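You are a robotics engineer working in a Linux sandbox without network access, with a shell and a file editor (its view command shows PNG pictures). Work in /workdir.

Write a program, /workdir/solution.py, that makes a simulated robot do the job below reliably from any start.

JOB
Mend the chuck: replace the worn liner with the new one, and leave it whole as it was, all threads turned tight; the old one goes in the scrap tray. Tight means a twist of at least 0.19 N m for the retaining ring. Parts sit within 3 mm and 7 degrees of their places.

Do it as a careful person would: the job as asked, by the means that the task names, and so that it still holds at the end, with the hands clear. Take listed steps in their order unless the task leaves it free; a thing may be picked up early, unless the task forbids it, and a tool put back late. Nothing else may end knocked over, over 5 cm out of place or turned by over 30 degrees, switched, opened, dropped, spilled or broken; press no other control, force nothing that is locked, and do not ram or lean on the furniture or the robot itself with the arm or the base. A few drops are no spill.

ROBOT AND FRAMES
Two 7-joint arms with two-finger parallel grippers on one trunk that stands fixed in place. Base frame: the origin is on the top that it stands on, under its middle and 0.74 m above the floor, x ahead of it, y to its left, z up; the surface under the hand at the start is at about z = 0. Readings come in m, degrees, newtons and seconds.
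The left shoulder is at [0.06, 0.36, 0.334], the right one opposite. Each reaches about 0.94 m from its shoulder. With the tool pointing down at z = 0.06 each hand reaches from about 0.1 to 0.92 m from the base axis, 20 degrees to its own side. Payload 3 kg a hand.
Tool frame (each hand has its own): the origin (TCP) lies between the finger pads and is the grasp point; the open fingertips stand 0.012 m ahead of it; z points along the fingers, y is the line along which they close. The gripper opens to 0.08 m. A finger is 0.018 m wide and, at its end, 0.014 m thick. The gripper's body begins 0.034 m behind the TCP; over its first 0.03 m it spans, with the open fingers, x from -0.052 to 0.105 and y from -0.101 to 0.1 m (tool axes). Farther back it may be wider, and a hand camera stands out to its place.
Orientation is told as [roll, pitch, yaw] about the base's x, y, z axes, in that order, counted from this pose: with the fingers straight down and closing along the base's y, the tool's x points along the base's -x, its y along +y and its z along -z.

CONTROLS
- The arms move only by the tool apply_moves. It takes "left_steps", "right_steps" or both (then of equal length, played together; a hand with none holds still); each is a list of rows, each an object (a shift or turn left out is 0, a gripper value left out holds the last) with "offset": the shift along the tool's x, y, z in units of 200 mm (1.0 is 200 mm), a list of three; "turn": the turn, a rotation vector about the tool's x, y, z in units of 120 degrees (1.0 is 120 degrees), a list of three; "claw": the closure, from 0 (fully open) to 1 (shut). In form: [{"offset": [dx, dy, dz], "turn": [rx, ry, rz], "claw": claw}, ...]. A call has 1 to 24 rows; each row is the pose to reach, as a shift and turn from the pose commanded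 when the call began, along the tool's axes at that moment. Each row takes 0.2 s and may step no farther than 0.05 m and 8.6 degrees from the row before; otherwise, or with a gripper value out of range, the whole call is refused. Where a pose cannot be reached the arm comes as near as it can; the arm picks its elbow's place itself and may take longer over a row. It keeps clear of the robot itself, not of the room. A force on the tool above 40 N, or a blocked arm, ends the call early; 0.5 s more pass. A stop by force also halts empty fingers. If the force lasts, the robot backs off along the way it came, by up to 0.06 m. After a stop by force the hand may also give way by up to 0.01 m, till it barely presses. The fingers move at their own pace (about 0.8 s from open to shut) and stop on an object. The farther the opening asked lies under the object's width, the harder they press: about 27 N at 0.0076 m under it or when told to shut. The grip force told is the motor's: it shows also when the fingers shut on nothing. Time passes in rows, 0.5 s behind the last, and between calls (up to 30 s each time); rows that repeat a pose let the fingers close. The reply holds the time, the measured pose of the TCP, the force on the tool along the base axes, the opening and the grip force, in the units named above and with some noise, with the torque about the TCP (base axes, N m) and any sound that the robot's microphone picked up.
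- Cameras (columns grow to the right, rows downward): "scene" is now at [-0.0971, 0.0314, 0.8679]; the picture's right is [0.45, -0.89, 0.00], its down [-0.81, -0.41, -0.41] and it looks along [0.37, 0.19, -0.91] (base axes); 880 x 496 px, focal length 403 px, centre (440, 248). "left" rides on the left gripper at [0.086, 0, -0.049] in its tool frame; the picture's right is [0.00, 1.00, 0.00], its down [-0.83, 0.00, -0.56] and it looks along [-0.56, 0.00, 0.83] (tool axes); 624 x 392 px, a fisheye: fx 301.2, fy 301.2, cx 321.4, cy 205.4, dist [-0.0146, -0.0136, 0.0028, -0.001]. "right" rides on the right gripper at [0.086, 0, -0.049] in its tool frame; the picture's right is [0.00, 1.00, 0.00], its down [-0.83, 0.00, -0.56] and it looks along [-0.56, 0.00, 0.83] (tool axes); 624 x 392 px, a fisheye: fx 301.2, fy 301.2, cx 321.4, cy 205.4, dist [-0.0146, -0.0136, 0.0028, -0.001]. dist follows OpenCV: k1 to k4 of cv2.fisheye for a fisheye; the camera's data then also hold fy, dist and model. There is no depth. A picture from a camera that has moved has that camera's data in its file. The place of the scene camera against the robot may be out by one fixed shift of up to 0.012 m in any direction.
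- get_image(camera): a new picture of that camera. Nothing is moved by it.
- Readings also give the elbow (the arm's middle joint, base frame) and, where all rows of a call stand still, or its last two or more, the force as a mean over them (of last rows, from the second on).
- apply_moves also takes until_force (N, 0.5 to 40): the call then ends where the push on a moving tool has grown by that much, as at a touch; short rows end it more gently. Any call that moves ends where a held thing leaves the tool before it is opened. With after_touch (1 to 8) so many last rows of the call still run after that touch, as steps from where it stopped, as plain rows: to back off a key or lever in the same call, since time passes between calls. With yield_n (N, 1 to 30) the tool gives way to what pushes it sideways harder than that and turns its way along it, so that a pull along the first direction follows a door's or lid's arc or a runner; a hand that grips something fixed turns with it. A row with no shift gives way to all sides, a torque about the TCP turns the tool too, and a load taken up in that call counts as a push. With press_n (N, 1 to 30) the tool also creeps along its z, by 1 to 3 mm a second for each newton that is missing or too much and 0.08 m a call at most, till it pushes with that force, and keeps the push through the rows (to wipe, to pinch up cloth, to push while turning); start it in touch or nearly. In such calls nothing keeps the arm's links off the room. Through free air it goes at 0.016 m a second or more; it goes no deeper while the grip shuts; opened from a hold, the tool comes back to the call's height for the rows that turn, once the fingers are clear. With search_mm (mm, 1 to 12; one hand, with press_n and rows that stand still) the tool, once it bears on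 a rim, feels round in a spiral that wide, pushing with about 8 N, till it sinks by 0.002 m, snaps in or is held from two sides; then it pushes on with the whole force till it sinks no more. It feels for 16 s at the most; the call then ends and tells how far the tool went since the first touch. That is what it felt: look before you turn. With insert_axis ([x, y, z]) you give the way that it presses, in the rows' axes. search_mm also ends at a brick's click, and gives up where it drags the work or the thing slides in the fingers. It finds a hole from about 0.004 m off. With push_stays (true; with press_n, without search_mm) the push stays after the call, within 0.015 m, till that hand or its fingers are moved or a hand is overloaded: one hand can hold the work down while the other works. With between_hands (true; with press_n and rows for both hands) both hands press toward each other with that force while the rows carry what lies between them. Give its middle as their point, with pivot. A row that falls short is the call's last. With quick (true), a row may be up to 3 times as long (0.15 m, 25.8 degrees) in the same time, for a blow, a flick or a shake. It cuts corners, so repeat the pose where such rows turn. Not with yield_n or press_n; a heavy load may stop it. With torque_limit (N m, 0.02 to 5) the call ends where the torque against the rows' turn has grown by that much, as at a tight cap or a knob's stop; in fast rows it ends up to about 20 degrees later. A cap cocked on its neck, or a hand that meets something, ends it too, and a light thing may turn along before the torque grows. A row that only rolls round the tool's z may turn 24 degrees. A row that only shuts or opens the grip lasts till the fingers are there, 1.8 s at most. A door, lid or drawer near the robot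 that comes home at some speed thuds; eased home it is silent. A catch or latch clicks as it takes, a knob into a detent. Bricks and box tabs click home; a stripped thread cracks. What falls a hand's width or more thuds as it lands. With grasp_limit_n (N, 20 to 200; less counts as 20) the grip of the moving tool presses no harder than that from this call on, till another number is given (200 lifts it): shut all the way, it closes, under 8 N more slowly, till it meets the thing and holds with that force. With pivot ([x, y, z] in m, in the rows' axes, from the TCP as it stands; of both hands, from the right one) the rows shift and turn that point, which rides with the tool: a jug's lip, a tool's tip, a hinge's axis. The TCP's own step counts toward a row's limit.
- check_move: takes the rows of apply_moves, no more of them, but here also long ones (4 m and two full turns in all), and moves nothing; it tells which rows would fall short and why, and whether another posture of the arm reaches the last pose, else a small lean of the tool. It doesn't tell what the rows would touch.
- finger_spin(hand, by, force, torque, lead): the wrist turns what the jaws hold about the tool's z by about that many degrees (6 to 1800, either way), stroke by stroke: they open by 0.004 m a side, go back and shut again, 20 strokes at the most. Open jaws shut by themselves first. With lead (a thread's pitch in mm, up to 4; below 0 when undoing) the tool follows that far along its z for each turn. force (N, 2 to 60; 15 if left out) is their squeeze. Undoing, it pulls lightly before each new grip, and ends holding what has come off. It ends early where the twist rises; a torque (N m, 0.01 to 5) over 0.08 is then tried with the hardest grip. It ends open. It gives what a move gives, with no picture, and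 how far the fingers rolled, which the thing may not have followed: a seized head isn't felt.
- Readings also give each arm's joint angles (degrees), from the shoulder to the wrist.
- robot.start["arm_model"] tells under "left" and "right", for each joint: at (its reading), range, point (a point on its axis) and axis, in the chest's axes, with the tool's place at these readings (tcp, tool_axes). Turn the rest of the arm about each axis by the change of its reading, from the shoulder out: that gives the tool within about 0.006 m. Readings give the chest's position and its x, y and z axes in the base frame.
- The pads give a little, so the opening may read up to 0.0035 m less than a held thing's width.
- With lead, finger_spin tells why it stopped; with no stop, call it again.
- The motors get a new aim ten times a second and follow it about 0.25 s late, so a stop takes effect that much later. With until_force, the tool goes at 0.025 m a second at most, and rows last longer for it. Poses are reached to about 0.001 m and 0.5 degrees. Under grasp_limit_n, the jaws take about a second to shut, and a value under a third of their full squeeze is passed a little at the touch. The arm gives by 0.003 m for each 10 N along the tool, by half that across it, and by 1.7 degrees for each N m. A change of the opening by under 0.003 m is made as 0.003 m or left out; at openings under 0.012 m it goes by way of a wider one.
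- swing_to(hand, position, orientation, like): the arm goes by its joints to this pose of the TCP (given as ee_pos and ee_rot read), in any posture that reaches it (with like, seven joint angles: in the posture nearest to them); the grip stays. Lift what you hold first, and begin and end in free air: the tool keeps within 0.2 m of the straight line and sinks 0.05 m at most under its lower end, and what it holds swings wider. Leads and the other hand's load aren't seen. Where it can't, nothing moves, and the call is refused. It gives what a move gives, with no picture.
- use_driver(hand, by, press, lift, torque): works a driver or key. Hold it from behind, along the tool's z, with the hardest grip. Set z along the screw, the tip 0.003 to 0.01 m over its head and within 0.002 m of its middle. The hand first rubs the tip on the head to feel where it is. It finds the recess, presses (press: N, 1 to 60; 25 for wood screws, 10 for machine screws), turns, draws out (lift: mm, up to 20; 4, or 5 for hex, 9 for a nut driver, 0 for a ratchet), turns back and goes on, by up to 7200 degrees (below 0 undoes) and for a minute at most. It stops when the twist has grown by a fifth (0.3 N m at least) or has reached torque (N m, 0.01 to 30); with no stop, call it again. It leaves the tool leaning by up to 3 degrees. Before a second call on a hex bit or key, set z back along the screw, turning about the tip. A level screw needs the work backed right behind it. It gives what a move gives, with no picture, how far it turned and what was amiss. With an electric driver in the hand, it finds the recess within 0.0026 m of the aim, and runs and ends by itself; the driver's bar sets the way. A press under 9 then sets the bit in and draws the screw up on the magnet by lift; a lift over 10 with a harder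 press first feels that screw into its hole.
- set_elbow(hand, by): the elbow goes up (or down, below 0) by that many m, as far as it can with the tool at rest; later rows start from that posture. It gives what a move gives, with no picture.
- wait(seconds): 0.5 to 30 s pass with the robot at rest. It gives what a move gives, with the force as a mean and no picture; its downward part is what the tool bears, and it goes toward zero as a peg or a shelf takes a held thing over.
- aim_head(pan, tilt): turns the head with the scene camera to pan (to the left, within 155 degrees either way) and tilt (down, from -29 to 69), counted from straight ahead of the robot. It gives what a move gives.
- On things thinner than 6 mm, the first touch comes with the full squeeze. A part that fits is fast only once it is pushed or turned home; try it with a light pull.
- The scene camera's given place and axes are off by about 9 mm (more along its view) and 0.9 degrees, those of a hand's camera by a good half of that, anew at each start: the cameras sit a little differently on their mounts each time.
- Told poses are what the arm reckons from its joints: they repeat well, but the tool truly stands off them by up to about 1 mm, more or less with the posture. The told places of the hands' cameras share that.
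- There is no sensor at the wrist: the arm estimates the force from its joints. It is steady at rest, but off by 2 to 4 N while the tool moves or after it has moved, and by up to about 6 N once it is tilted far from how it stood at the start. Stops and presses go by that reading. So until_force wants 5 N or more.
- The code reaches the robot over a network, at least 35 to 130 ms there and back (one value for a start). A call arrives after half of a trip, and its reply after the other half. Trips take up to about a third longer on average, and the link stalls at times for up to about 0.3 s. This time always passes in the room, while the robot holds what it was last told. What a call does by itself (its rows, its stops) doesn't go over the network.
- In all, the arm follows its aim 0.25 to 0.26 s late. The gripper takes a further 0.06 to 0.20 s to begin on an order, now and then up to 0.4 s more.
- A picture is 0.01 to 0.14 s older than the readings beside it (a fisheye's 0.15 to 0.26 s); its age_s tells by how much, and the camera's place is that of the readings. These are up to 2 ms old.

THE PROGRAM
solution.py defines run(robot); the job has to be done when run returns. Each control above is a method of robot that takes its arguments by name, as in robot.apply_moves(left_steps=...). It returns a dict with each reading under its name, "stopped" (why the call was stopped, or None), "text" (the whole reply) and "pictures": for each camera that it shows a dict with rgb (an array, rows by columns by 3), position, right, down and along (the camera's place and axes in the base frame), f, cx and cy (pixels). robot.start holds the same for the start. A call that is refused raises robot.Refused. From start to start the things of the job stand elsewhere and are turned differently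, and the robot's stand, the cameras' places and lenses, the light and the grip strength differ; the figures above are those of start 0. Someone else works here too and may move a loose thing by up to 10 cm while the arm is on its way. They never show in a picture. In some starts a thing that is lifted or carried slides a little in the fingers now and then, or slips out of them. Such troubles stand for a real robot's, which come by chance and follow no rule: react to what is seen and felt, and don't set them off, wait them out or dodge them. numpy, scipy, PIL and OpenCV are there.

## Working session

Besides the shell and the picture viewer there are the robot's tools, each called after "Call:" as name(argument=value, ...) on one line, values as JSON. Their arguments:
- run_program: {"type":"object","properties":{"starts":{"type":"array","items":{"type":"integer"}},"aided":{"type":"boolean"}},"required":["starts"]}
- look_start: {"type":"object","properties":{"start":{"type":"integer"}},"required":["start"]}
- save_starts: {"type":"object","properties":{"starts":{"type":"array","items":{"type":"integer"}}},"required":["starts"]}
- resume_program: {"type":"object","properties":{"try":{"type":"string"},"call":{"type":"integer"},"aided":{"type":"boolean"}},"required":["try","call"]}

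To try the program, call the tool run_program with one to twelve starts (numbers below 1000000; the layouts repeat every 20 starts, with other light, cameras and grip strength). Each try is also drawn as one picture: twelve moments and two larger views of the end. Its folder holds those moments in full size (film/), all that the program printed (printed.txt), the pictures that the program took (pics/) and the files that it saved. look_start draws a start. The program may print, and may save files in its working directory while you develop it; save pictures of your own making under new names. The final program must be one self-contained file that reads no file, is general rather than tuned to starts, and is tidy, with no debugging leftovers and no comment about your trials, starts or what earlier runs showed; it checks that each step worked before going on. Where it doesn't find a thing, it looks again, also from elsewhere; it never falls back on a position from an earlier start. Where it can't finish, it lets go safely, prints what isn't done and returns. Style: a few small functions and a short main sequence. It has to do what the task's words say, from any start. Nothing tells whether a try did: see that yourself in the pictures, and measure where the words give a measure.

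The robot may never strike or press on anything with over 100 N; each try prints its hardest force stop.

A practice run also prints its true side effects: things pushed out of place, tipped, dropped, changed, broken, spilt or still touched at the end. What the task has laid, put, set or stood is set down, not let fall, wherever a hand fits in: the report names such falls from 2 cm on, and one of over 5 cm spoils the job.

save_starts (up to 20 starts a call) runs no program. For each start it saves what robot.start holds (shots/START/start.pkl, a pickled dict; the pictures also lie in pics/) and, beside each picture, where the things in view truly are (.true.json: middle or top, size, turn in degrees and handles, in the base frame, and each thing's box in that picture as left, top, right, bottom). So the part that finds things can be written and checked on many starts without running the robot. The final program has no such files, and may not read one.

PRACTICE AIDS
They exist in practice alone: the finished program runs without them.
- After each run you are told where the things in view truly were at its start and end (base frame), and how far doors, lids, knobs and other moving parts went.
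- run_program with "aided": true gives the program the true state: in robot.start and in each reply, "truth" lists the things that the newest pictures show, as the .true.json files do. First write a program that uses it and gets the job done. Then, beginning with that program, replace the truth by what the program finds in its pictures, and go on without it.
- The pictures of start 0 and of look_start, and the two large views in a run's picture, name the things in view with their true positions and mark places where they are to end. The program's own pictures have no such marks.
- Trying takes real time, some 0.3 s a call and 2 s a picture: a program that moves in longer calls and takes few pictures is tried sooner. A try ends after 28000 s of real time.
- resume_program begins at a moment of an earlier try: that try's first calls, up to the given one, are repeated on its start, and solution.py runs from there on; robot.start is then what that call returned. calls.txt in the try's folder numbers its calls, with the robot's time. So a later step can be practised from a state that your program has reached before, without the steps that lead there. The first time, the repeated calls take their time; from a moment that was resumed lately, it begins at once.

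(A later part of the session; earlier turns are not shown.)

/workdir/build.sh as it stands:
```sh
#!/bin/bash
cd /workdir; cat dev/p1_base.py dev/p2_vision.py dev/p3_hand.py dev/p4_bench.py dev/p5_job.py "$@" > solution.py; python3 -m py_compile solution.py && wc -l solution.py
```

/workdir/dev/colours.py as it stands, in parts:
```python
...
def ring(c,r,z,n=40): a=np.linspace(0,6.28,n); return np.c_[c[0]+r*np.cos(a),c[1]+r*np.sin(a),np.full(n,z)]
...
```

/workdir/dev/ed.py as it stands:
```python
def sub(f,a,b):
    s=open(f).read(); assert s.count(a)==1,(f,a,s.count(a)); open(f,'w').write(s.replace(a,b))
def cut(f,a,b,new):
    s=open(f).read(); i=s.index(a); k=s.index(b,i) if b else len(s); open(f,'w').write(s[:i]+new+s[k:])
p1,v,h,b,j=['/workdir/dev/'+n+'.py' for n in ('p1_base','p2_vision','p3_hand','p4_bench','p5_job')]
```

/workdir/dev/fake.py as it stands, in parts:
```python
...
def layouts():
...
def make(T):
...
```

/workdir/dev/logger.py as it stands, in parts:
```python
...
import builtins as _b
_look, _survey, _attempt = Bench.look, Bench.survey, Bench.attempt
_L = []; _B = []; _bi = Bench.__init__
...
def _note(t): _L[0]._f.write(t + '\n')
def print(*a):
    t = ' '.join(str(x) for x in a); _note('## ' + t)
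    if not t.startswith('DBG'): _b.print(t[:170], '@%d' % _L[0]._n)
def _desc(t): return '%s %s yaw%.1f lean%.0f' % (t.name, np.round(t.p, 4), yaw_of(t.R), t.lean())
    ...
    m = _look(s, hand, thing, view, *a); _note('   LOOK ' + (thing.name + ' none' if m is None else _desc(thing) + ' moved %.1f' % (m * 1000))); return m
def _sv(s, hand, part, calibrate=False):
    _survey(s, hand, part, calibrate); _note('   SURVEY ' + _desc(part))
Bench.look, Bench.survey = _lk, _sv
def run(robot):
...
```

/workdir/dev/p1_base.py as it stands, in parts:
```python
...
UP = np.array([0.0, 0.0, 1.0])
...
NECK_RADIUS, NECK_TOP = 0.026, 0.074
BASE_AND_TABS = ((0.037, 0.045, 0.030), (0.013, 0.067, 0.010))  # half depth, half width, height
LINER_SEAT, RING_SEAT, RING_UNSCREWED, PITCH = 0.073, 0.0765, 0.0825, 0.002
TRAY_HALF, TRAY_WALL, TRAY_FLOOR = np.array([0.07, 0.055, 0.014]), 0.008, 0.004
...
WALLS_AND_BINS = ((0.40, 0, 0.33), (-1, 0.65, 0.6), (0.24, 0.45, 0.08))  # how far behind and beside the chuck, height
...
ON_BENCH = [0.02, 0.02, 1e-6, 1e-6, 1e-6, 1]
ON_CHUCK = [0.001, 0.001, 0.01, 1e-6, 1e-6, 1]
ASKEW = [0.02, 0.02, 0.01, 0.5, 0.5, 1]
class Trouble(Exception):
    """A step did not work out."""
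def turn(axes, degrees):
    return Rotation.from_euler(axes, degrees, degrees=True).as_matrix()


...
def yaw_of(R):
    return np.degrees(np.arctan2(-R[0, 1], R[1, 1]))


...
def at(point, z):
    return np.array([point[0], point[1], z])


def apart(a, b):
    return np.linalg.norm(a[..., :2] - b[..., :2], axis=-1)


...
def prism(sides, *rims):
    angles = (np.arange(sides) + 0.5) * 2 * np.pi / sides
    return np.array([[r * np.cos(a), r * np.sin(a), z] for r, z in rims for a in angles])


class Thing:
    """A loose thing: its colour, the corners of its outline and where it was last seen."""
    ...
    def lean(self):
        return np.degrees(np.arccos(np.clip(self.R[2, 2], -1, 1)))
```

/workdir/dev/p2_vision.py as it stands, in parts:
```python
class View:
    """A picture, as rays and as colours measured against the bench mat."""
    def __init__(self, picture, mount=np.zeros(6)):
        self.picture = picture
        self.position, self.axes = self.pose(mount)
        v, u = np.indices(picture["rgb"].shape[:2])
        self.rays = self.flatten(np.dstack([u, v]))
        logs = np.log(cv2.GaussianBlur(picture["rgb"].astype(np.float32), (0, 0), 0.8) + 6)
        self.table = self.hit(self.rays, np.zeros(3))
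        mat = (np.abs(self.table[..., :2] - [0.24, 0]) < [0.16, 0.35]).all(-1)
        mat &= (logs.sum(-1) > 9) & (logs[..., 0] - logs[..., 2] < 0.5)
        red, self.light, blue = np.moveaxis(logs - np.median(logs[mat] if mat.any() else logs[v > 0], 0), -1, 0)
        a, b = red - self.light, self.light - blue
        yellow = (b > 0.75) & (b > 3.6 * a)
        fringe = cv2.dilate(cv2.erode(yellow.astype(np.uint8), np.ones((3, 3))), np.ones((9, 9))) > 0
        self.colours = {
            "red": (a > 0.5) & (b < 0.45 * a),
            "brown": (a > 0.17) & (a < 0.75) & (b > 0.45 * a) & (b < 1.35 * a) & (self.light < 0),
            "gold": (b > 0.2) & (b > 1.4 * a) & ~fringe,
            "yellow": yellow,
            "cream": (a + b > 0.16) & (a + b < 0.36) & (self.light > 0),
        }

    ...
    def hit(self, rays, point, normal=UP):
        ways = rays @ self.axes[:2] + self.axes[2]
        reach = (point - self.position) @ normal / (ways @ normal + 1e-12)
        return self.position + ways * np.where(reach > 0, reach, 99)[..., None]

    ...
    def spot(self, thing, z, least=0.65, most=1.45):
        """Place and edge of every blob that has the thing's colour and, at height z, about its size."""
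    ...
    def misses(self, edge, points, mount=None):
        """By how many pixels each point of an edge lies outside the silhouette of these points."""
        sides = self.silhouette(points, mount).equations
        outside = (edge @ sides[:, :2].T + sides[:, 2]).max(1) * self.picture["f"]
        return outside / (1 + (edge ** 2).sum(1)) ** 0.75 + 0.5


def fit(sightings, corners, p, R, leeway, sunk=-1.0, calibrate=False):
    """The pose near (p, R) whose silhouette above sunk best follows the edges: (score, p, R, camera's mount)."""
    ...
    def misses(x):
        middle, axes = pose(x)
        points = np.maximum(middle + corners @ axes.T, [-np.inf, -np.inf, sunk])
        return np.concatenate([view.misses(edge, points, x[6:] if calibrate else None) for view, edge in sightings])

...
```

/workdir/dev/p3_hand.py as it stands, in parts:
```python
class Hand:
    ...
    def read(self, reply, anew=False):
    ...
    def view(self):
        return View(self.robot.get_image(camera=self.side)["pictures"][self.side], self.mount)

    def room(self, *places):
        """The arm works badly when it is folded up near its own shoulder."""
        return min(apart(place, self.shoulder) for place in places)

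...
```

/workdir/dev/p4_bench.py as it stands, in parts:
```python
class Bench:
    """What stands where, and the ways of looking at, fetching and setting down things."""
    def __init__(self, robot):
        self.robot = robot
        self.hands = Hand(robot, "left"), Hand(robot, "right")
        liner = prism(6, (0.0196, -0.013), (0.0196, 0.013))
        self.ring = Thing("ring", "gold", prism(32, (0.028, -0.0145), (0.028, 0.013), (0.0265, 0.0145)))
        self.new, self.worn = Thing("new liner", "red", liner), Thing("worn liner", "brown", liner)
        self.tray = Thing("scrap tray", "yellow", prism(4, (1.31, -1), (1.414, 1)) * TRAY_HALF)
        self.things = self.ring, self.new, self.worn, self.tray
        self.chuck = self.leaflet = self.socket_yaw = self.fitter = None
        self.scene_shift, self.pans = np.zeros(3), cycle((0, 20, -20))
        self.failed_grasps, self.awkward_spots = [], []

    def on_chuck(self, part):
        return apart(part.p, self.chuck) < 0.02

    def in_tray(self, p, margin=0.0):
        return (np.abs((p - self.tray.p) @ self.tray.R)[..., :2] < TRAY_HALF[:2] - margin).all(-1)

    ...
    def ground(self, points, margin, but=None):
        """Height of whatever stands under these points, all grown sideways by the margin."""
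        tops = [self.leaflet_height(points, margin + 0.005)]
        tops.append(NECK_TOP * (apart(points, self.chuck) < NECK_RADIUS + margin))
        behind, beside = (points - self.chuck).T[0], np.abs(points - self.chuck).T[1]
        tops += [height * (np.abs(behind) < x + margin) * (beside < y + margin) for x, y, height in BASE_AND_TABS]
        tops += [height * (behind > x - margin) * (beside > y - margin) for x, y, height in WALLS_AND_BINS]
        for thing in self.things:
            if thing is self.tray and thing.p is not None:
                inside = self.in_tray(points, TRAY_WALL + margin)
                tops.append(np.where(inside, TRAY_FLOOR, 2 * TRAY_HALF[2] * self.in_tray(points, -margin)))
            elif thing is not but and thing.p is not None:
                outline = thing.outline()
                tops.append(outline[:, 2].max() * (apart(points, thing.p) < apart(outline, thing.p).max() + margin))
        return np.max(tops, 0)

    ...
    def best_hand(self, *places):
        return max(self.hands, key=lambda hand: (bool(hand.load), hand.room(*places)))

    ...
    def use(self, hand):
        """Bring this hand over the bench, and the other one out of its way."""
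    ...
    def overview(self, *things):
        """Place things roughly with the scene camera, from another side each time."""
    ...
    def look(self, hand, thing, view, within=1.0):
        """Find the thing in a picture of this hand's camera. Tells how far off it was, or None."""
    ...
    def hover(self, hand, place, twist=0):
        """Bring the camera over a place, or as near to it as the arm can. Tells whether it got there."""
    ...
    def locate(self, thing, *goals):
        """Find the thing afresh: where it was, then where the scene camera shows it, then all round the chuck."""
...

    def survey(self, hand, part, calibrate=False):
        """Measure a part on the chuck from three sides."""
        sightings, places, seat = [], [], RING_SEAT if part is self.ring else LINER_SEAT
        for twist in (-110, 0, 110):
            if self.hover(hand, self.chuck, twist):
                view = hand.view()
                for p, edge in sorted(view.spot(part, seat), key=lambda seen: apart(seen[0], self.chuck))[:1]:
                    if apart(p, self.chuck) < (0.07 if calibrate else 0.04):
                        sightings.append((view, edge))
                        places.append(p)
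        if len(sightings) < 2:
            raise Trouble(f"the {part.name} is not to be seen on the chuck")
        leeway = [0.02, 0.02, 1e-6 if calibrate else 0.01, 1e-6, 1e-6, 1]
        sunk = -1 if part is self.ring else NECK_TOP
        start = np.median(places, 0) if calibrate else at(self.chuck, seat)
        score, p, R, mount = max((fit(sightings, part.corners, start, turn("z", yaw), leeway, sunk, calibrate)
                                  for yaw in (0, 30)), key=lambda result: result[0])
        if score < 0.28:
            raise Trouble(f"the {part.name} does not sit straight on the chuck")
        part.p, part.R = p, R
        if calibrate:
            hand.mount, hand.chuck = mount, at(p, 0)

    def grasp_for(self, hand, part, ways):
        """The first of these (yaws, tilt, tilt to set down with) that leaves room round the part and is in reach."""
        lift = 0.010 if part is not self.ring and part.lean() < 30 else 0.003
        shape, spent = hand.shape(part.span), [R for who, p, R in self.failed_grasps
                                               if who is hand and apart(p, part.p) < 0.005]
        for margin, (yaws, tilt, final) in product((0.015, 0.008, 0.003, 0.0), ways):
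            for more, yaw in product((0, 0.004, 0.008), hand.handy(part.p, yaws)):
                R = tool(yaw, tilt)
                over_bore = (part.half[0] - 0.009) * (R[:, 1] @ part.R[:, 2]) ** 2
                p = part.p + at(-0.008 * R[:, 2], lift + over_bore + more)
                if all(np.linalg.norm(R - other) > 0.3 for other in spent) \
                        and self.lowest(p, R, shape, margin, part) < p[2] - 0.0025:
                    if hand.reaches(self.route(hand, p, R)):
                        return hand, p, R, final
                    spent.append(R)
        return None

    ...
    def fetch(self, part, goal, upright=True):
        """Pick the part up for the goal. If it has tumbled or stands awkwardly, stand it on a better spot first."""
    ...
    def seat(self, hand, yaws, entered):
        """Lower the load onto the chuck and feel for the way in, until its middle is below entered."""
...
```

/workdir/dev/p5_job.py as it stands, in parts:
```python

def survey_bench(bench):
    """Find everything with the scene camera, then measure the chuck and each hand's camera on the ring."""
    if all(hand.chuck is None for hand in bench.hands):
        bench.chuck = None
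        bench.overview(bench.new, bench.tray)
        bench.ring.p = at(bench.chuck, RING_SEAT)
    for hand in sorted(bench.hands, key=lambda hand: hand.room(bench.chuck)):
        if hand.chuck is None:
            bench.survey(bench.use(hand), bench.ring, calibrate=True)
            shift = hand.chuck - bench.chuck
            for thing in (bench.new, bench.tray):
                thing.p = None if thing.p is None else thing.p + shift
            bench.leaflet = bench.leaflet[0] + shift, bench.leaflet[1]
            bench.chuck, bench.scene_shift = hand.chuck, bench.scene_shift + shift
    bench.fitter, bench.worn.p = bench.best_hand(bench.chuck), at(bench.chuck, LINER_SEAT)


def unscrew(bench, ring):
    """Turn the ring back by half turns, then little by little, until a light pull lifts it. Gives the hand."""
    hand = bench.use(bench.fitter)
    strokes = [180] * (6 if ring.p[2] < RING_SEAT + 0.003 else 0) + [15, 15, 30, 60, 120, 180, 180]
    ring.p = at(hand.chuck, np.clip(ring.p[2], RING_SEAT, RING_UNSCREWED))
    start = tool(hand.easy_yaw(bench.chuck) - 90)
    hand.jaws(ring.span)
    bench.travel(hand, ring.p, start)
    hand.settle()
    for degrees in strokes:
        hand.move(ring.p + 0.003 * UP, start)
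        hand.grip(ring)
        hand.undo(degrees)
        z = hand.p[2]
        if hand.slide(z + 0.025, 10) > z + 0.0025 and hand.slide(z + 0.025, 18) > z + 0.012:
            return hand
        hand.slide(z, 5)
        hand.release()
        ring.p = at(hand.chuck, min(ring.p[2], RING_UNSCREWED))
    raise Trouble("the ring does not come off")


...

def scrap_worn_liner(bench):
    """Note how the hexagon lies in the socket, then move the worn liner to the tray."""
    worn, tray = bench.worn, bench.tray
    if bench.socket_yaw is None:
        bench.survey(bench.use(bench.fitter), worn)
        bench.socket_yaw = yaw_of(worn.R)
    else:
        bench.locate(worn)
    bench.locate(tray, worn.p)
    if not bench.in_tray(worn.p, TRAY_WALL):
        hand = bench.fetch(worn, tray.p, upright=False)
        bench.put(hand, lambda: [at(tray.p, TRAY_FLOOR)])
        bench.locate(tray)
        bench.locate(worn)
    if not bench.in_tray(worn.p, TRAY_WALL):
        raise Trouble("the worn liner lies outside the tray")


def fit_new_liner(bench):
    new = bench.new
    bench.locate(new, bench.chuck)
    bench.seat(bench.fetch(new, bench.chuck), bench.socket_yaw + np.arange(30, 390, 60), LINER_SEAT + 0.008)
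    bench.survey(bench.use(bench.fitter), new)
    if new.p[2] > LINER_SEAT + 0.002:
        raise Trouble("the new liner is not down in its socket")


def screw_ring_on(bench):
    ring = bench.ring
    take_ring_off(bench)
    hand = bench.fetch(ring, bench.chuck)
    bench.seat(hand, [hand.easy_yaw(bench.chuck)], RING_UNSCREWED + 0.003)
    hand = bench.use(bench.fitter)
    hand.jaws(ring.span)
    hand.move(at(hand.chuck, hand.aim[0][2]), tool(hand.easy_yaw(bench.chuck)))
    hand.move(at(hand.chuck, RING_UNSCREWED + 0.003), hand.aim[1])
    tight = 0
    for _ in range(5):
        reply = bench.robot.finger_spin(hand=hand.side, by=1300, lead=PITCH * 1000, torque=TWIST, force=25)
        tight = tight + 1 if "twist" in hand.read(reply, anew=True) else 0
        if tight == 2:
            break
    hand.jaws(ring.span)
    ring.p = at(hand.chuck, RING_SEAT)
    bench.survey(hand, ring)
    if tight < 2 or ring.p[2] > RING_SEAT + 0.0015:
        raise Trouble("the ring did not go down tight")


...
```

```bash
cd /workdir; cat > dev/sock.py <<'E'
import sys
exec(open('/workdir/dev/fake.py').read().split("if __name__")[0])
L=layouts()
def hexagon(view, chuck, AF=0.0173, w=0.0007):
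    xy = (view.hit(view.rays, NECK_TOP * UP) - chuck)[..., :2]
    near = np.linalg.norm(xy, axis=-1) < 0.022
    xy, edges = xy[near], np.hypot(*np.gradient(view.light))[near] ** 0.5
    out = []
    for yaw in range(60):
        across = np.max([xy @ turn("z", yaw + k)[:2, 0] for k in range(0, 360, 60)], 0)
        out.append(edges[np.abs(across - AF) < w].mean())
    return np.array(out)
def job(d):
    k=int(d.split('start')[1])%20; b=make(L[k]); res=[]; cal={}; side=None
    for l in open(d+'/log.txt').read().split('\n'):
        m=re.match(r'(\d+) get_i',l)
        if m: n=int(m[1]); s=pickle.load(open(d+'/shot%03d.pkl'%n,'rb')); side=s['cam']
        m2=re.match(r'\s+SURVEY ring \[([^\]]*)\]',l)
        if m2 and side not in cal: cal[side]=at([float(x) for x in m2[1].split()],0)
        if m and side in cal and n>90:
            p=np.array(s['last'][side+'_ee_pos'])
            if apart(p,cal[side])>0.07 or p[2]<0.1 or s['last'][side+'_opening']<0.057: continue
            if s['truth'] and any(t.get('centre') and t['name'] in('new liner','worn liner','retaining ring') and apart(np.array(t['centre']),cal[side])<0.03 for t in s['truth']): continue
            if not s['truth'] and '221' not in d: continue
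            v=View(s['pic'],s['mount'][side]); sc=hexagon(v,cal[side])
            res.append('%d:%d(%.2f)'%(n,(np.argmax(sc)+30)%60-30,sc.max()/sc.mean()))
    return d,res
from multiprocessing import Pool
for d,r in Pool().map(job,sorted(glob.glob('runs/041_start221')+glob.glob('runs/03[567]_*'))):
    if r: print(d[5:],*r)
E
python3 dev/sock.py
```

```text
035_start120 144:17(1.03)
035_start123 202:25(1.07) 226:24(1.07) 250:27(1.07) 274:29(1.06) 298:26(1.07)
035_start138 144:1(1.03)
035_start139 188:28(1.11)
035_start17 247:22(1.10)
036_start123 188:25(1.06)
036_start146 164:28(1.09) 167:-12(1.06)
036_start148 168:19(1.08)
036_start155 140:28(1.11) 143:26(1.10) 193:29(1.12)
036_start156 130:-25(1.08)
037_start123 188:22(1.04)
037_start142 136:28(1.11) 162:25(1.06)
037_start144 214:23(1.05)
037_start174 196:2(1.03)
041_start221 98:-20(1.09) 101:-24(1.05) 104:-24(1.11) 107:24(1.07) 112:-24(1.04) 115:-25(1.11) 118:29(1.10) 123:-23(1.05) 126:-24(1.12) 129:29(1.13) 134:-26(1.04) 137:-22(1.11) 140:22(1.06) 145:23(1.04) 148:-23(1.12) 151:25(1.08) 156:28(1.02) 159:-22(1.14) 162:24(1.06)
```

```bash
cd /workdir; cat > /tmp/t.py <<'E'
import sys
exec(open('/workdir/dev/fake.py').read().split("if __name__")[0])
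ims=[]
for d in sorted(glob.glob('runs/038_*')+glob.glob('runs/041_*')):
    fs=sorted(glob.glob(d+'/shot*.pkl'))
    s=pickle.load(open(fs[1+len(ims)%3],'rb'))
    logs=np.log(cv2.GaussianBlur(s['pic']["rgb"].astype(np.float32), (0, 0), 0.8) + 6)
    v=View(s['pic'])
    mat = (np.abs(v.table[..., :2] - [0.24, 0]) < [0.16, 0.35]).all(-1)&(logs.sum(-1) > 9) & (logs[..., 0] - logs[..., 2] < 0.5)
    r,g,bl=np.moveaxis(logs-np.median(logs[mat],0),-1,0)
    im=s['pic']['rgb'].copy(); w=bl-r
    im[w>0.15]=(255,255,0); im[w>0.25]=(255,0,255); im[w>0.4]=(0,255,0)
    ims.append(im[20:290,180:460])
cv2.imwrite('/tmp/a.png',cv2.resize(np.vstack([np.hstack(ims[i:i+8]) for i in range(0,24,8)])[...,::-1],None,fx=.6,fy=.6,interpolation=cv2.INTER_AREA))
E
python3 /tmp/t.py
```

```text
(no output)
```

View /tmp/a.png

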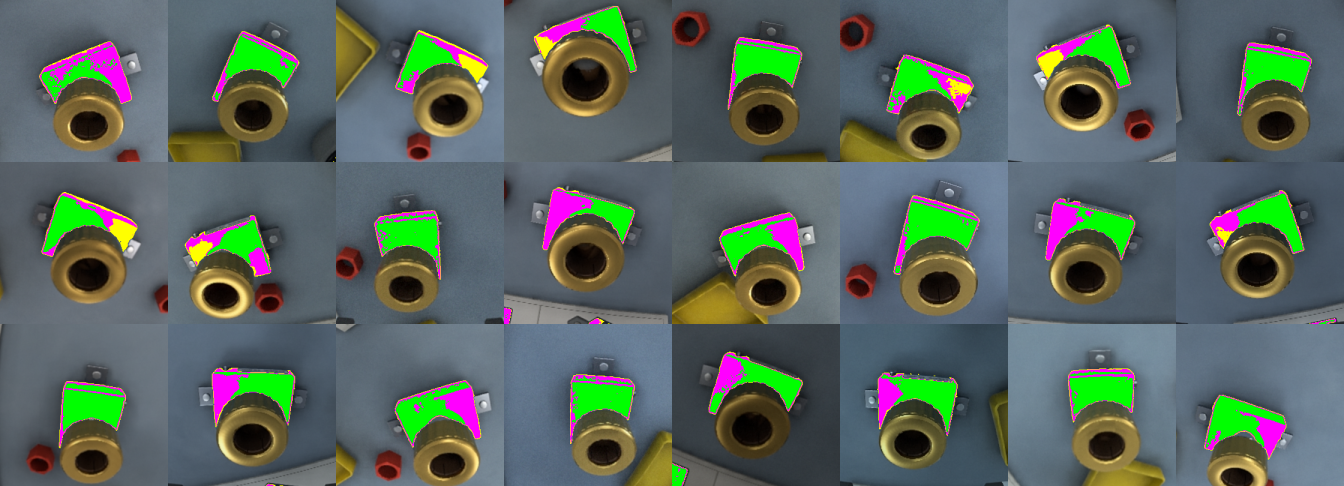

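```bash
cd /workdir; cat > /tmp/e.py <<'E'
exec(open('/workdir/dev/ed.py').read())
sub(v,'''            "yellow": yellow,
''','''            "yellow": yellow,
            "blue": a + b < -0.17,
''')
E
python3 /tmp/e.py; cat > dev/base_t.py <<'E'
import sys
exec(open('/workdir/dev/fake.py').read().split("if __name__")[0])
base=Thing("base","blue",prism(4,(1.414,-1),(1.414,1))*[0.036,0.044,0.014])
def job(d):
    out=[]; shots=[]
    for l in open(d+'/log.txt').read().split('\n'):
        m=re.match(r'(\d+) get_i',l)
        if m and int(m[1])>6: shots.append(int(m[1]))
        m2=re.match(r'\s+SURVEY ring \[([^\]]*)\]',l)
        if m2:
            c=at([float(x) for x in m2[1].split()],0)
            S=[pickle.load(open(d+'/shot%03d.pkl'%n,'rb')) for n in shots]; shots=[]
            side=S[-1]['cam']; S=[s for s in S if s['cam']==side][-3:]
            last=pickle.load(open(sorted(glob.glob(d+'/shot*.pkl'))[-1],'rb'))
            V=[View(s['pic'],last['mount'][side]) for s in S]
            sight=[(v,e) for v in V for p,e in v.spot(base,0.02,0.5) if apart(p,c)<0.04]
            if not sight: out.append((d,0,0,99,0)); continue
            F=sorted((fit(sight,base.corners,at(c,.014),turn('z',y),[1e-3,1e-3,1e-6,1e-6,1e-6,1])[:3] for y in (20,65,110,155)),key=lambda r:-r[0])
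            other=[f[0] for f in F if abs((yaw_of(f[2])-yaw_of(F[0][2])+90)%180-90)>20]
            out.append((d,len(sight),F[0][0],(yaw_of(F[0][2])+90)%180-90,max(other,default=0)))
            if len(out)==2: break
    return out
from multiprocessing import Pool
R=sum(Pool().map(job,sorted(glob.glob('runs/'+sys.argv[1]))),[])
A=np.array([r[1:] for r in R]); print(len(A)); print(np.percentile(A,[0,5,50,95,100],axis=0).round(2))
for r in R:
    if abs(r[3])>1.5 or r[2]-r[4]<0.1: print(r[0],np.round(r[1:],2))
E
time python3 dev/base_t.py '0[34][1458]*'
```

```text
104
[[ 3.    0.15 -1.03  0.06]
 [ 3.    0.19 -0.68  0.07]
 [ 3.    0.25 -0.03  0.08]
 [ 3.    0.29  1.16  0.09]
 [ 3.    0.31  3.47  0.1 ]]
runs/031_start102 [3.   0.19 0.02 0.09]
runs/031_start109 [3.   0.24 1.52 0.08]
runs/035_start125 [3.   0.15 3.23 0.08]
runs/035_start138 [ 3.    0.18 -0.58  0.09]
runs/038_start202 [3.   0.23 1.61 0.07]
runs/038_start203 [3.   0.17 1.06 0.08]
runs/038_start208 [3.   0.18 1.17 0.09]
runs/038_start209 [3.   0.19 1.75 0.08]
runs/041_start222 [3.   0.17 3.47 0.07]
real	0m23.715s
user	0m40.080s
sys	0m2.344s
```

```bash
cd /workdir; cat > /tmp/t.py <<'E'
import sys
exec(open('/workdir/dev/fake.py').read().split("if __name__")[0])
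base=Thing("base","blue",prism(4,(1.414,-1),(1.414,1))*[0.036,0.044,0.014])
data=[]
for d in sorted(glob.glob('runs/041_*')):
    shots=[]
    for l in open(d+'/log.txt').read().split('\n'):
        m=re.match(r'(\d+) get_i',l)
        if m and int(m[1])>6: shots.append(int(m[1]))
        m2=re.match(r'\s+SURVEY ring \[([^\]]*)\]',l)
        if m2:
            c=at([float(x) for x in m2[1].split()],0)
            S=[pickle.load(open(d+'/shot%03d.pkl'%n,'rb')) for n in shots]; side=S[-1]['cam']
            last=pickle.load(open(sorted(glob.glob(d+'/shot*.pkl'))[-1],'rb'))
            V=[View(s['pic'],last['mount'][side]) for s in S]
            data+=[(v,e,c) for v in V for p,e in v.spot(base,0.02,0.5) if apart(p,c)<0.04]; break
def corners(x):
    return np.vstack([prism(4,(1.414,0))*[x[0],x[1],1]+[x[4],0,x[5]],prism(4,(1.414,0))*[x[0]-x[3],x[1]-x[3],1]+[x[4],0,x[2]]])
def res(x): return np.concatenate([v.misses(e,c+corners(x)) for v,e,c in data])
r=least_squares(res,[.036,.044,.028,0.001,0,0.001],loss='cauchy',f_scale=1,x_scale=.001,diff_step=None)
print(r.x.round(4),np.mean(np.exp(-(res(r.x)/1.5)**2)))
E
python3 /tmp/t.py
```

```text
[ 0.0333  0.0421  0.0214 -0.0012  0.0003 -0.0044] 0.458285074654955
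```

```bash
cd /workdir; for dims in "0.034,0.043,0.0115" "0.0335,0.0425,0.012" "0.0345,0.0435,0.011"; do sed -i "s/\*\[0\.0[0-9]*,0\.0[0-9]*,0\.0[0-9]*\])/*[$dims])/; s/at(c,.014)/at(c,base.half[2])/" dev/base_t.py; echo $dims; python3 dev/base_t.py '0[34][1458]*'; done
```

```text
0.034,0.043,0.0115
104
[[ 3.    0.31 -1.09  0.08]
 [ 3.    0.37 -0.82  0.08]
 [ 3.    0.44 -0.24  0.09]
 [ 3.    0.49  0.66  0.1 ]
 [ 3.    0.56  1.22  0.11]]
0.0335,0.0425,0.012
104
[[ 3.    0.29 -1.11  0.08]
 [ 3.    0.32 -0.95  0.08]
 [ 3.    0.39 -0.3   0.09]
 [ 3.    0.45  0.66  0.1 ]
 [ 3.    0.52  1.09  0.11]]
0.0345,0.0435,0.011
104
[[ 3.    0.34 -1.09  0.08]
 [ 3.    0.38 -0.81  0.08]
 [ 3.    0.46 -0.16  0.09]
 [ 3.    0.5   0.61  0.1 ]
 [ 3.    0.53  1.2   0.11]]
```

```bash
cd /workdir; cp -r dev /tmp/dev_before_base; cat > /tmp/e.py <<'E'
exec(open('/workdir/dev/ed.py').read())
sub(b,'''        self.things = self.ring, self.new, self.worn, self.tray
        self.chuck = self.leaflet = self.socket_yaw = self.fitter = None''','''        self.things = self.ring, self.new, self.worn, self.tray
        self.base = Thing("chuck's base", "blue", prism(4, (1.414, -1), (1.414, 1)) * BASE_HALF)
        self.chuck = self.leaflet = self.fitter = None''')
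sub(b,'''        behind, beside = (points - self.chuck).T[0], np.abs(points - self.chuck).T[1]
        tops += [height * (np.abs(behind) < x + margin) * (beside < y + margin) for x, y, height in BASE_AND_TABS]
        tops += [height * (behind > x - margin) * (beside > y - margin) for x, y, height in WALLS_AND_BINS]''','''        behind, beside, _ = ((points - self.chuck) @ self.base.R).T
        tops += [height * (abs(behind) < x + margin) * (abs(beside) < y + margin) for x, y, height in BASE_AND_TABS]
        tops += [height * (behind > x - margin) * (abs(beside) > y - margin) for x, y, height in WALLS_AND_BINS]''')
sub(p1,'''BASE_AND_TABS = (''','''BASE_HALF = np.array([0.0345, 0.0435, 0.011])
BASE_AND_TABS = (''')
cut(b,'    def survey(','    def grasp_for(','''    def circle(self, hand):
        """Pictures of the chuck from three sides."""
        return [hand.view() for twist in (-110, 0, 110) if self.hover(hand, self.chuck, twist)]

    def measure(self, views, part, z, calibrate=False):
        """Fit a part of the chuck, with its middle at about z, to all these views. Gives their camera's mount."""
        sightings, places = [], []
        for view in views:
            for p, edge in sorted(view.spot(part, z, 0.5), key=lambda seen: apart(seen[0], self.chuck))[:1]:
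                if apart(p, self.chuck) < (0.07 if calibrate else 0.04):
                    sightings.append((view, edge))
                    places.append(p)
        if len(sightings) < 2:
            raise Trouble(f"the {part.name} is not to be seen on the chuck")
        start = np.median(places, 0) if calibrate else at(self.chuck, z)
        leeway, sunk = ON_BENCH if calibrate else UPRIGHT, NECK_TOP if part is self.new else -1
        score, p, R, mount = max((fit(sightings, part.corners, start, turn("z", yaw), leeway, sunk, calibrate)
                                  for yaw in (-45, 0, 45)), key=lambda result: result[0])
        if score < (0.2 if part is self.base else 0.28):
            raise Trouble(f"the {part.name} does not sit straight on the chuck")
        part.p, part.R = p, R
        return mount

    def calibrate(self, hand):
        """Measure on the ring where the chuck is and how the hand's camera sits, then how the chuck is turned."""
        views = self.circle(self.use(hand))
        hand.mount = self.measure(views, self.ring, RING_SEAT, calibrate=True)
        shift = at(self.ring.p, 0) - self.chuck
        for thing in (self.new, self.tray):
            thing.p = None if thing.p is None else thing.p + shift
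        self.leaflet = self.leaflet[0] + shift, self.leaflet[1]
        self.chuck, self.scene_shift = self.chuck + shift, self.scene_shift + shift
        self.measure([View(view.picture, hand.mount) for view in views], self.base, BASE_HALF[2])
        hand.chuck = self.chuck

''')
sub(p1,'''ON_CHUCK = [''','''UPRIGHT = [0.02, 0.02, 0.01, 1e-6, 1e-6, 1]
ON_CHUCK = [''')
cut(j,'def survey_bench(','def unscrew(','''def survey_bench(bench):
    """Find everything with the scene camera, then measure the chuck with each hand's camera."""
    if all(hand.chuck is None for hand in bench.hands):
        bench.chuck, bench.scene_shift = None, np.zeros(3)
        bench.overview(bench.new, bench.tray)
        bench.ring.p = at(bench.chuck, RING_SEAT)
    for hand in sorted(bench.hands, key=lambda hand: hand.room(bench.chuck)):
        if hand.chuck is None:
            bench.calibrate(hand)
    bench.fitter, bench.worn.p = bench.best_hand(bench.chuck), at(bench.chuck, LINER_SEAT)


''')
cut(j,'def scrap_worn_liner(','    if not bench.in_tray(worn.p, TRAY_WALL):\n        hand','''def scrap_worn_liner(bench):
    worn, tray = bench.worn, bench.tray
    bench.locate(tray, worn.p)
    bench.locate(worn, tray.p)
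''')
sub(j,'''    bench.seat(bench.fetch(new, bench.chuck), bench.socket_yaw + np.arange(30, 390, 60), LINER_SEAT + 0.008)
    bench.survey(bench.use(bench.fitter), new)
''','''    bench.seat(bench.fetch(new, bench.chuck), yaw_of(bench.base.R) + np.arange(0, 360, 60), LINER_SEAT + 0.008)
    bench.measure(bench.circle(bench.use(bench.fitter)), new, LINER_SEAT)
''')
sub(j,'''    bench.survey(hand, ring)
''','''    bench.measure(bench.circle(hand), ring, RING_SEAT)
''')
L='/workdir/dev/logger.py'
sub(L,"Bench.look, Bench.survey, Bench.attempt","Bench.look, Bench.measure, Bench.attempt")
sub(L,'''def _sv(s, hand, part, calibrate=False):
    _survey(s, hand, part, calibrate); _note('   SURVEY ' + _desc(part))
Bench.look, Bench.survey = _lk, _sv''','''def _sv(s, views, part, *a, **k):
    m = _survey(s, views, part, *a, **k); _note('   SURVEY ' + _desc(part)); return m
Bench.look, Bench.measure = _lk, _sv''')
E
python3 /tmp/e.py; cat > dev/cal_t.py <<'E'
# offline: calibrate + single-view worn look on logged shots (runs before 042)
import sys
exec(open('/workdir/dev/fake.py').read().split("if __name__")[0])
L=layouts()
def job(d):
    k=int(d.split('start')[1])%20; b=make(L[k]); true=b.chuck.copy(); out=[]; shots=[]; done=set(); W=[]
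    for l in open(d+'/log.txt').read().split('\n'):
        m=re.match(r'(\d+) get_i',l)
        if m and int(m[1])>6: shots.append(int(m[1]))
        m2=re.match(r'\s+SURVEY (ring|worn)',l)
        if m2:
            S=[pickle.load(open(d+'/shot%03d.pkl'%n,'rb')) for n in shots[-3:]]; side=S[-1]['cam']; h=b.hands[side=='right']
            if m2[1]=='ring' and side not in done:
                done.add(side); b.circle=lambda h:[View(s['pic']) for s in S]; b.chuck=true+[.02,-.02,0]
                try: b.calibrate(h); out.append((d,apart(b.chuck,true)*1000,yaw_of(b.base.R)))
                except Trouble as e: print(d,e)
            elif m2[1]=='worn':
                for s in S:
                    h.p=np.array(s['last'][side+'_ee_pos']); r=b.look(h,b.worn,View(s['pic'],h.mount))
                    W.append((d,99,99,99,99) if r is None else (d,apart(b.worn.p,true)*1000,(b.worn.p[2]-.073)*1000,(yaw_of(b.worn.R))%60-30,b.worn.lean()))
                break
    return out,W
from multiprocessing import Pool
RR=Pool().map(job,sorted(glob.glob('runs/'+sys.argv[1])))
for i in (0,1):
    R=sum((r[i] for r in RR),[]); A=np.array([r[1:] for r in R]); print(len(A)); print(np.percentile(A,[0,5,50,95,100],axis=0).round(1))
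print([(r[0][5:],np.round(r[1:],1).tolist()) for r in R if r[1]>2 or abs(r[2])>2 or abs(r[3])>3.5 or r[4]>1])
E
time python3 dev/cal_t.py '0[34][14578]*'
```

```text
120
[[ 0.  -1.1]
 [ 0.2 -0.8]
 [ 0.7 -0.1]
 [ 1.3  0.5]
 [ 1.7  1.1]]
174
[[ 0.9  0.4 -2.8  0. ]
 [ 1.9  1.1 -1.9  0. ]
 [ 3.3  2.9 -0.   0. ]
 [ 4.4  3.6  1.8  0. ]
 [ 4.9  4.9  2.9  0. ]]
[('031_start100', [3.3, 3.8, -1.6, 0.0]), ('031_start100', [4.8, 3.3, -0.0, 0.0]), ('031_start100', [3.5, 3.3, -0.7, 0.0]), ('031_start101', [3.7, 2.9, -1.0, 0.0]), ('031_start101', [3.4, 2.6, -1.1, 0.0]), ('031_start102', [3.3, 3.3, -1.6, 0.0]), ('031_start102', [2.2, 1.0, 0.5, 0.0]), ('031_start102', [4.1, 2.8, 0.7, 0.0]), ('031_start103', [3.5, 2.5, -0.1, 0.0]), ('031_start103', [2.3, 1.4, 1.0, 0.0]), ('031_start103', [2.8, 2.4, 0.0, 0.0]), ('031_start104', [3.6, 3.1, -0.6, 0.0]), ('031_start104', [3.5, 3.3, 0.7, 0.0]), ('031_start105', [3.2, 3.1, -0.8, 0.0]), ('031_start105', [4.4, 3.3, -0.1, 0.0]), ('031_start106', [4.2, 3.2, -1.3, 0.0]), ('031_start106', [2.7, 1.1, 0.6, 0.0]), ('031_start106', [2.9, 3.3, 0.7, 0.0]), ('031_start107', [4.1, 3.6, -0.5, 0.0]), ('031_start107', [2.7, 2.3, 0.4, 0.0]), ('031_start107', [3.2, 3.2, -0.3, 0.0]), ('031_start108', [3.9, 3.4, -2.8, 0.0]), ('031_start108', [4.2, 3.0, -0.3, 0.0]), ('031_start109', [2.5, 3.1, 0.7, 0.0]), ('031_start109', [2.5, 1.4, 1.0, 0.0]), ('031_start109', [4.3, 3.1, 1.8, 0.0]), ('034_start110', [3.8, 3.3, -0.8, 0.0]), ('034_start110', [4.0, 3.6, 0.6, 0.0]), ('034_start111', [3.7, 2.6, -2.4, 0.0]), ('034_start111', [3.4, 3.0, 0.4, 0.0]), ('034_start111', [3.1, 2.4, 1.7, 0.0]), ('034_start112', [3.1, 1.9, -0.9, 0.0]), ('034_start112', [3.3, 1.9, -2.8, 0.0]), ('034_start112', [3.3, 2.5, 0.8, 0.0]), ('034_start113', [4.3, 3.6, -0.0, 0.0]), ('034_start113', [2.1,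 2.3, 2.0, 0.0]), ('034_start113', [3.2, 2.7, 0.2, 0.0]), ('034_start114', [3.3, 2.6, -2.3, 0.0]), ('034_start114', [3.3, 3.1, 0.1, 0.0]), ('034_start114', [3.9, 2.6, 0.7, 0.0]), ('034_start115', [2.6, 3.6, -0.5, 0.0]), ('034_start115', [4.8, 3.5, 1.8, 0.0]), ('034_start116', [3.9, 3.8, 0.2, 0.0]), ('034_start116', [3.8, 3.5, -0.2, 0.0]), ('034_start116', [3.1, 2.8, 0.2, 0.0]), ('034_start117', [2.4, 3.0, -0.5, 0.0]), ('034_start117', [4.4, 3.5, -2.7, 0.0]), ('034_start117', [3.9, 2.8, -0.4, 0.0]), ('034_start118', [3.5, 2.3, -1.7, 0.0]), ('034_start118', [3.0, 3.4, -0.3, 0.0]), ('034_start118', [2.9, 2.0, 0.1, 0.0]), ('034_start119', [3.0, 3.9, -0.9, 0.0]), ('034_start119', [2.6, 1.6, 0.7, 0.0]), ('034_start119', [4.4, 3.2, -0.0, 0.0]), ('035_start120', [2.7, 3.0, -1.9, 0.0]), ('035_start120', [3.2, 2.8, 0.6, 0.0]), ('035_start120', [4.1, 2.7, 1.1, 0.0]), ('035_start121', [4.0, 2.7, 2.5, 0.0]), ('035_start121', [2.8, 0.5, 0.6, 0.0]), ('035_start121', [2.7, 2.4, -1.4, 0.0]), ('035_start123', [3.4, 3.8, -0.7, 0.0]), ('035_start123', [3.0, 1.2, 1.1, 0.0]), ('035_start123', [4.2, 2.9, 0.5, 0.0]), ('035_start125', [3.4, 3.5, -2.2, 0.0]), ('035_start125', [4.0, 2.5, -0.5, 0.0]), ('035_start132', [3.6, 2.2, 0.1, 0.0]), ('035_start132', [3.9, 3.2, 1.8, 0.0]), ('035_start132', [3.0, 2.8, -0.6, 0.0]), ('035_start138', [3.4, 2.5, -1.6, 0.0]), ('035_start138', [4.5, 2.9, -0.1, 0.0]), ('035_start138', [3.0, 3.2, 2.9, 0.0]), ('035_start139', [3.9, 4.9, -0.4, 0.0]), ('035_start139', [2.3, 1.2, 0.7, 0.0]), ('035_start139', [3.0, 3.1, 0.0, 0.0]), ('035_start17', [4.3, 2.9, -0.1, 0.0]), ('035_start17', [3.5, 2.9, -1.9, 0.0]), ('035_start17', [3.1, 2.7, -1.1, 0.0]), ('037_start107', [4.3, 3.3, -1.2, 0.0]), ('037_start107', [2.9, 2.2, 0.5, 0.0]), ('037_start107', [3.2, 2.9, -0.5, 0.0]), ('037_start123',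 [3.3, 3.4, -0.4, 0.0]), ('037_start123', [2.5, 1.6, 0.9, 0.0]), ('037_start123', [3.9, 3.1, 0.2, 0.0]), ('037_start125', [3.2, 3.9, -1.1, 0.0]), ('037_start125', [2.0, 1.2, 0.4, 0.0]), ('037_start125', [4.1, 2.9, -0.3, 0.0]), ('037_start142', [4.7, 2.8, -0.2, 0.0]), ('037_start142', [3.3, 3.1, 1.0, 0.0]), ('037_start144', [4.2, 2.8, -1.3, 0.0]), ('037_start144', [2.4, 2.4, -2.3, 0.0]), ('037_start144', [3.8, 3.4, -0.0, 0.0]), ('037_start160', [3.6, 3.4, -1.1, 0.0]), ('037_start160', [3.8, 3.1, 1.1, 0.0]), ('037_start160', [2.6, 2.8, 1.3, 0.0]), ('037_start174', [3.8, 2.0, -2.7, 0.0]), ('037_start174', [3.8, 2.9, 0.2, 0.0]), ('037_start174', [2.7, 2.3, 0.6, 0.0]), ('038_start200', [3.4, 2.2, -0.8, 0.0]), ('038_start200', [3.0, 3.1, 0.6, 0.0]), ('038_start200', [4.6, 2.5, 1.7, 0.0]), ('038_start201', [4.0, 3.0, -0.4, 0.0]), ('038_start201', [2.7, 1.5, 0.1, 0.0]), ('038_start201', [2.9, 2.9, -1.9, 0.0]), ('038_start202', [4.2, 2.8, -0.5, 0.0]), ('038_start202', [3.8, 3.4, 2.4, 0.0]), ('038_start203', [3.3, 3.0, 0.0, 0.0]), ('038_start203', [4.5, 3.1, 0.8, 0.0]), ('038_start204', [2.6, 3.8, 0.2, 0.0]), ('038_start204', [3.0, 2.4, 0.1, 0.0]), ('038_start204', [3.6, 3.2, 0.9, 0.0]), ('038_start205', [3.5, 3.1, -0.5, 0.0]), ('038_start205', [2.5, 0.7, 1.7, 0.0]), ('038_start205', [3.3, 2.5, -0.5, 0.0]), ('038_start206', [4.0, 3.2, -0.9, 0.0]), ('038_start206', [2.7, 1.1, 0.1, 0.0]), ('038_start206', [2.9, 2.9, 1.4, 0.0]), ('038_start207', [2.7, 3.0, 0.3, 0.0]), ('038_start207', [2.9, 1.2, 0.8, 0.0]), ('038_start207', [4.3, 2.0, -1.2, 0.0]), ('038_start208', [3.4, 2.9, -1.3, 0.0]), ('038_start208', [2.7, 1.1, -1.1, 0.0]), ('038_start208', [3.1, 2.4, -0.3, 0.0]), ('038_start209', [4.4, 2.8, -0.9, 0.0]), ('038_start209', [2.1, 1.4, 0.0, 0.0]), ('038_start209', [3.2, 2.8, 1.2, 0.0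]), ('038_start210', [3.8, 2.9, 0.6, 0.0]), ('038_start210', [4.0, 3.5, 1.7, 0.0]), ('038_start211', [3.5, 3.0, -1.6, 0.0]), ('038_start211', [3.3, 3.3, -0.0, 0.0]), ('038_start211', [4.4, 2.9, -0.3, 0.0]), ('041_start212', [3.4, 3.2, -0.7, 0.0]), ('041_start212', [2.6, 2.2, 1.6, 0.0]), ('041_start212', [3.7, 2.1, 0.4, 0.0]), ('041_start213', [2.6, 2.8, -0.0, 0.0]), ('041_start213', [3.0, 1.5, 1.9, 0.0]), ('041_start213', [4.0, 2.3, -0.4, 0.0]), ('041_start214', [3.5, 3.1, -1.9, 0.0]), ('041_start214', [4.9, 3.4, 0.1, 0.0]), ('041_start214', [3.3, 3.4, 0.6, 0.0]), ('041_start215', [4.3, 3.5, -1.0, 0.0]), ('041_start215', [2.6, 2.1, -1.2, 0.0]), ('041_start215', [3.0, 3.2, 0.9, 0.0]), ('041_start216', [3.8, 2.6, -1.7, 0.0]), ('041_start216', [3.3, 2.8, 0.8, 0.0]), ('041_start216', [3.4, 2.5, 0.0, 0.0]), ('041_start217', [3.7, 2.4, 0.2, 0.0]), ('041_start217', [2.7, 3.4, -1.6, 0.0]), ('041_start217', [2.8, 1.7, 0.0, 0.0]), ('041_start218', [2.5, 2.6, -0.1, 0.0]), ('041_start218', [3.5, 3.5, -0.3, 0.0]), ('041_start218', [3.9, 2.8, 0.4, 0.0]), ('041_start219', [3.4, 3.7, -1.0, 0.0]), ('041_start219', [2.7, 1.4, 2.0, 0.0]), ('041_start219', [3.1, 3.1, 0.1, 0.0]), ('041_start220', [3.9, 2.9, -0.4, 0.0]), ('041_start220', [3.7, 3.2, -0.0, 0.0]), ('041_start220', [3.2, 3.1, 0.8, 0.0]), ('041_start222', [4.3, 3.3, 0.3, 0.0]), ('041_start222', [4.7, 3.1, 2.1, 0.0]), ('041_start223', [3.6, 3.1, 0.3, 0.0]), ('041_start223', [2.4, 1.6, 1.5, 0.0]), ('041_start223', [3.8, 2.6, 0.7, 0.0])]
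real	1m35.957s
user	2m46.403s
sys	0m7.834s
```

```bash
cd /workdir; cat > /tmp/e.py <<'E'
exec(open('/workdir/dev/ed.py').read())
sub(j,'''    bench.locate(worn, tray.p)
    if not''','''    bench.locate(worn, tray.p)
    if bench.on_chuck(worn) and worn.lean() < 5 and worn.p[2] < LINER_SEAT + 0.008:
        worn.p, worn.R = at(bench.best_hand(worn.p, tray.p).chuck, LINER_SEAT), bench.base.R @ turn("z", 30)
    if not''')
E
python3 /tmp/e.py; sed -i '$d' dev/cal_t.py; ./build.sh dev/logger.py
```

```text
918 solution.py
```

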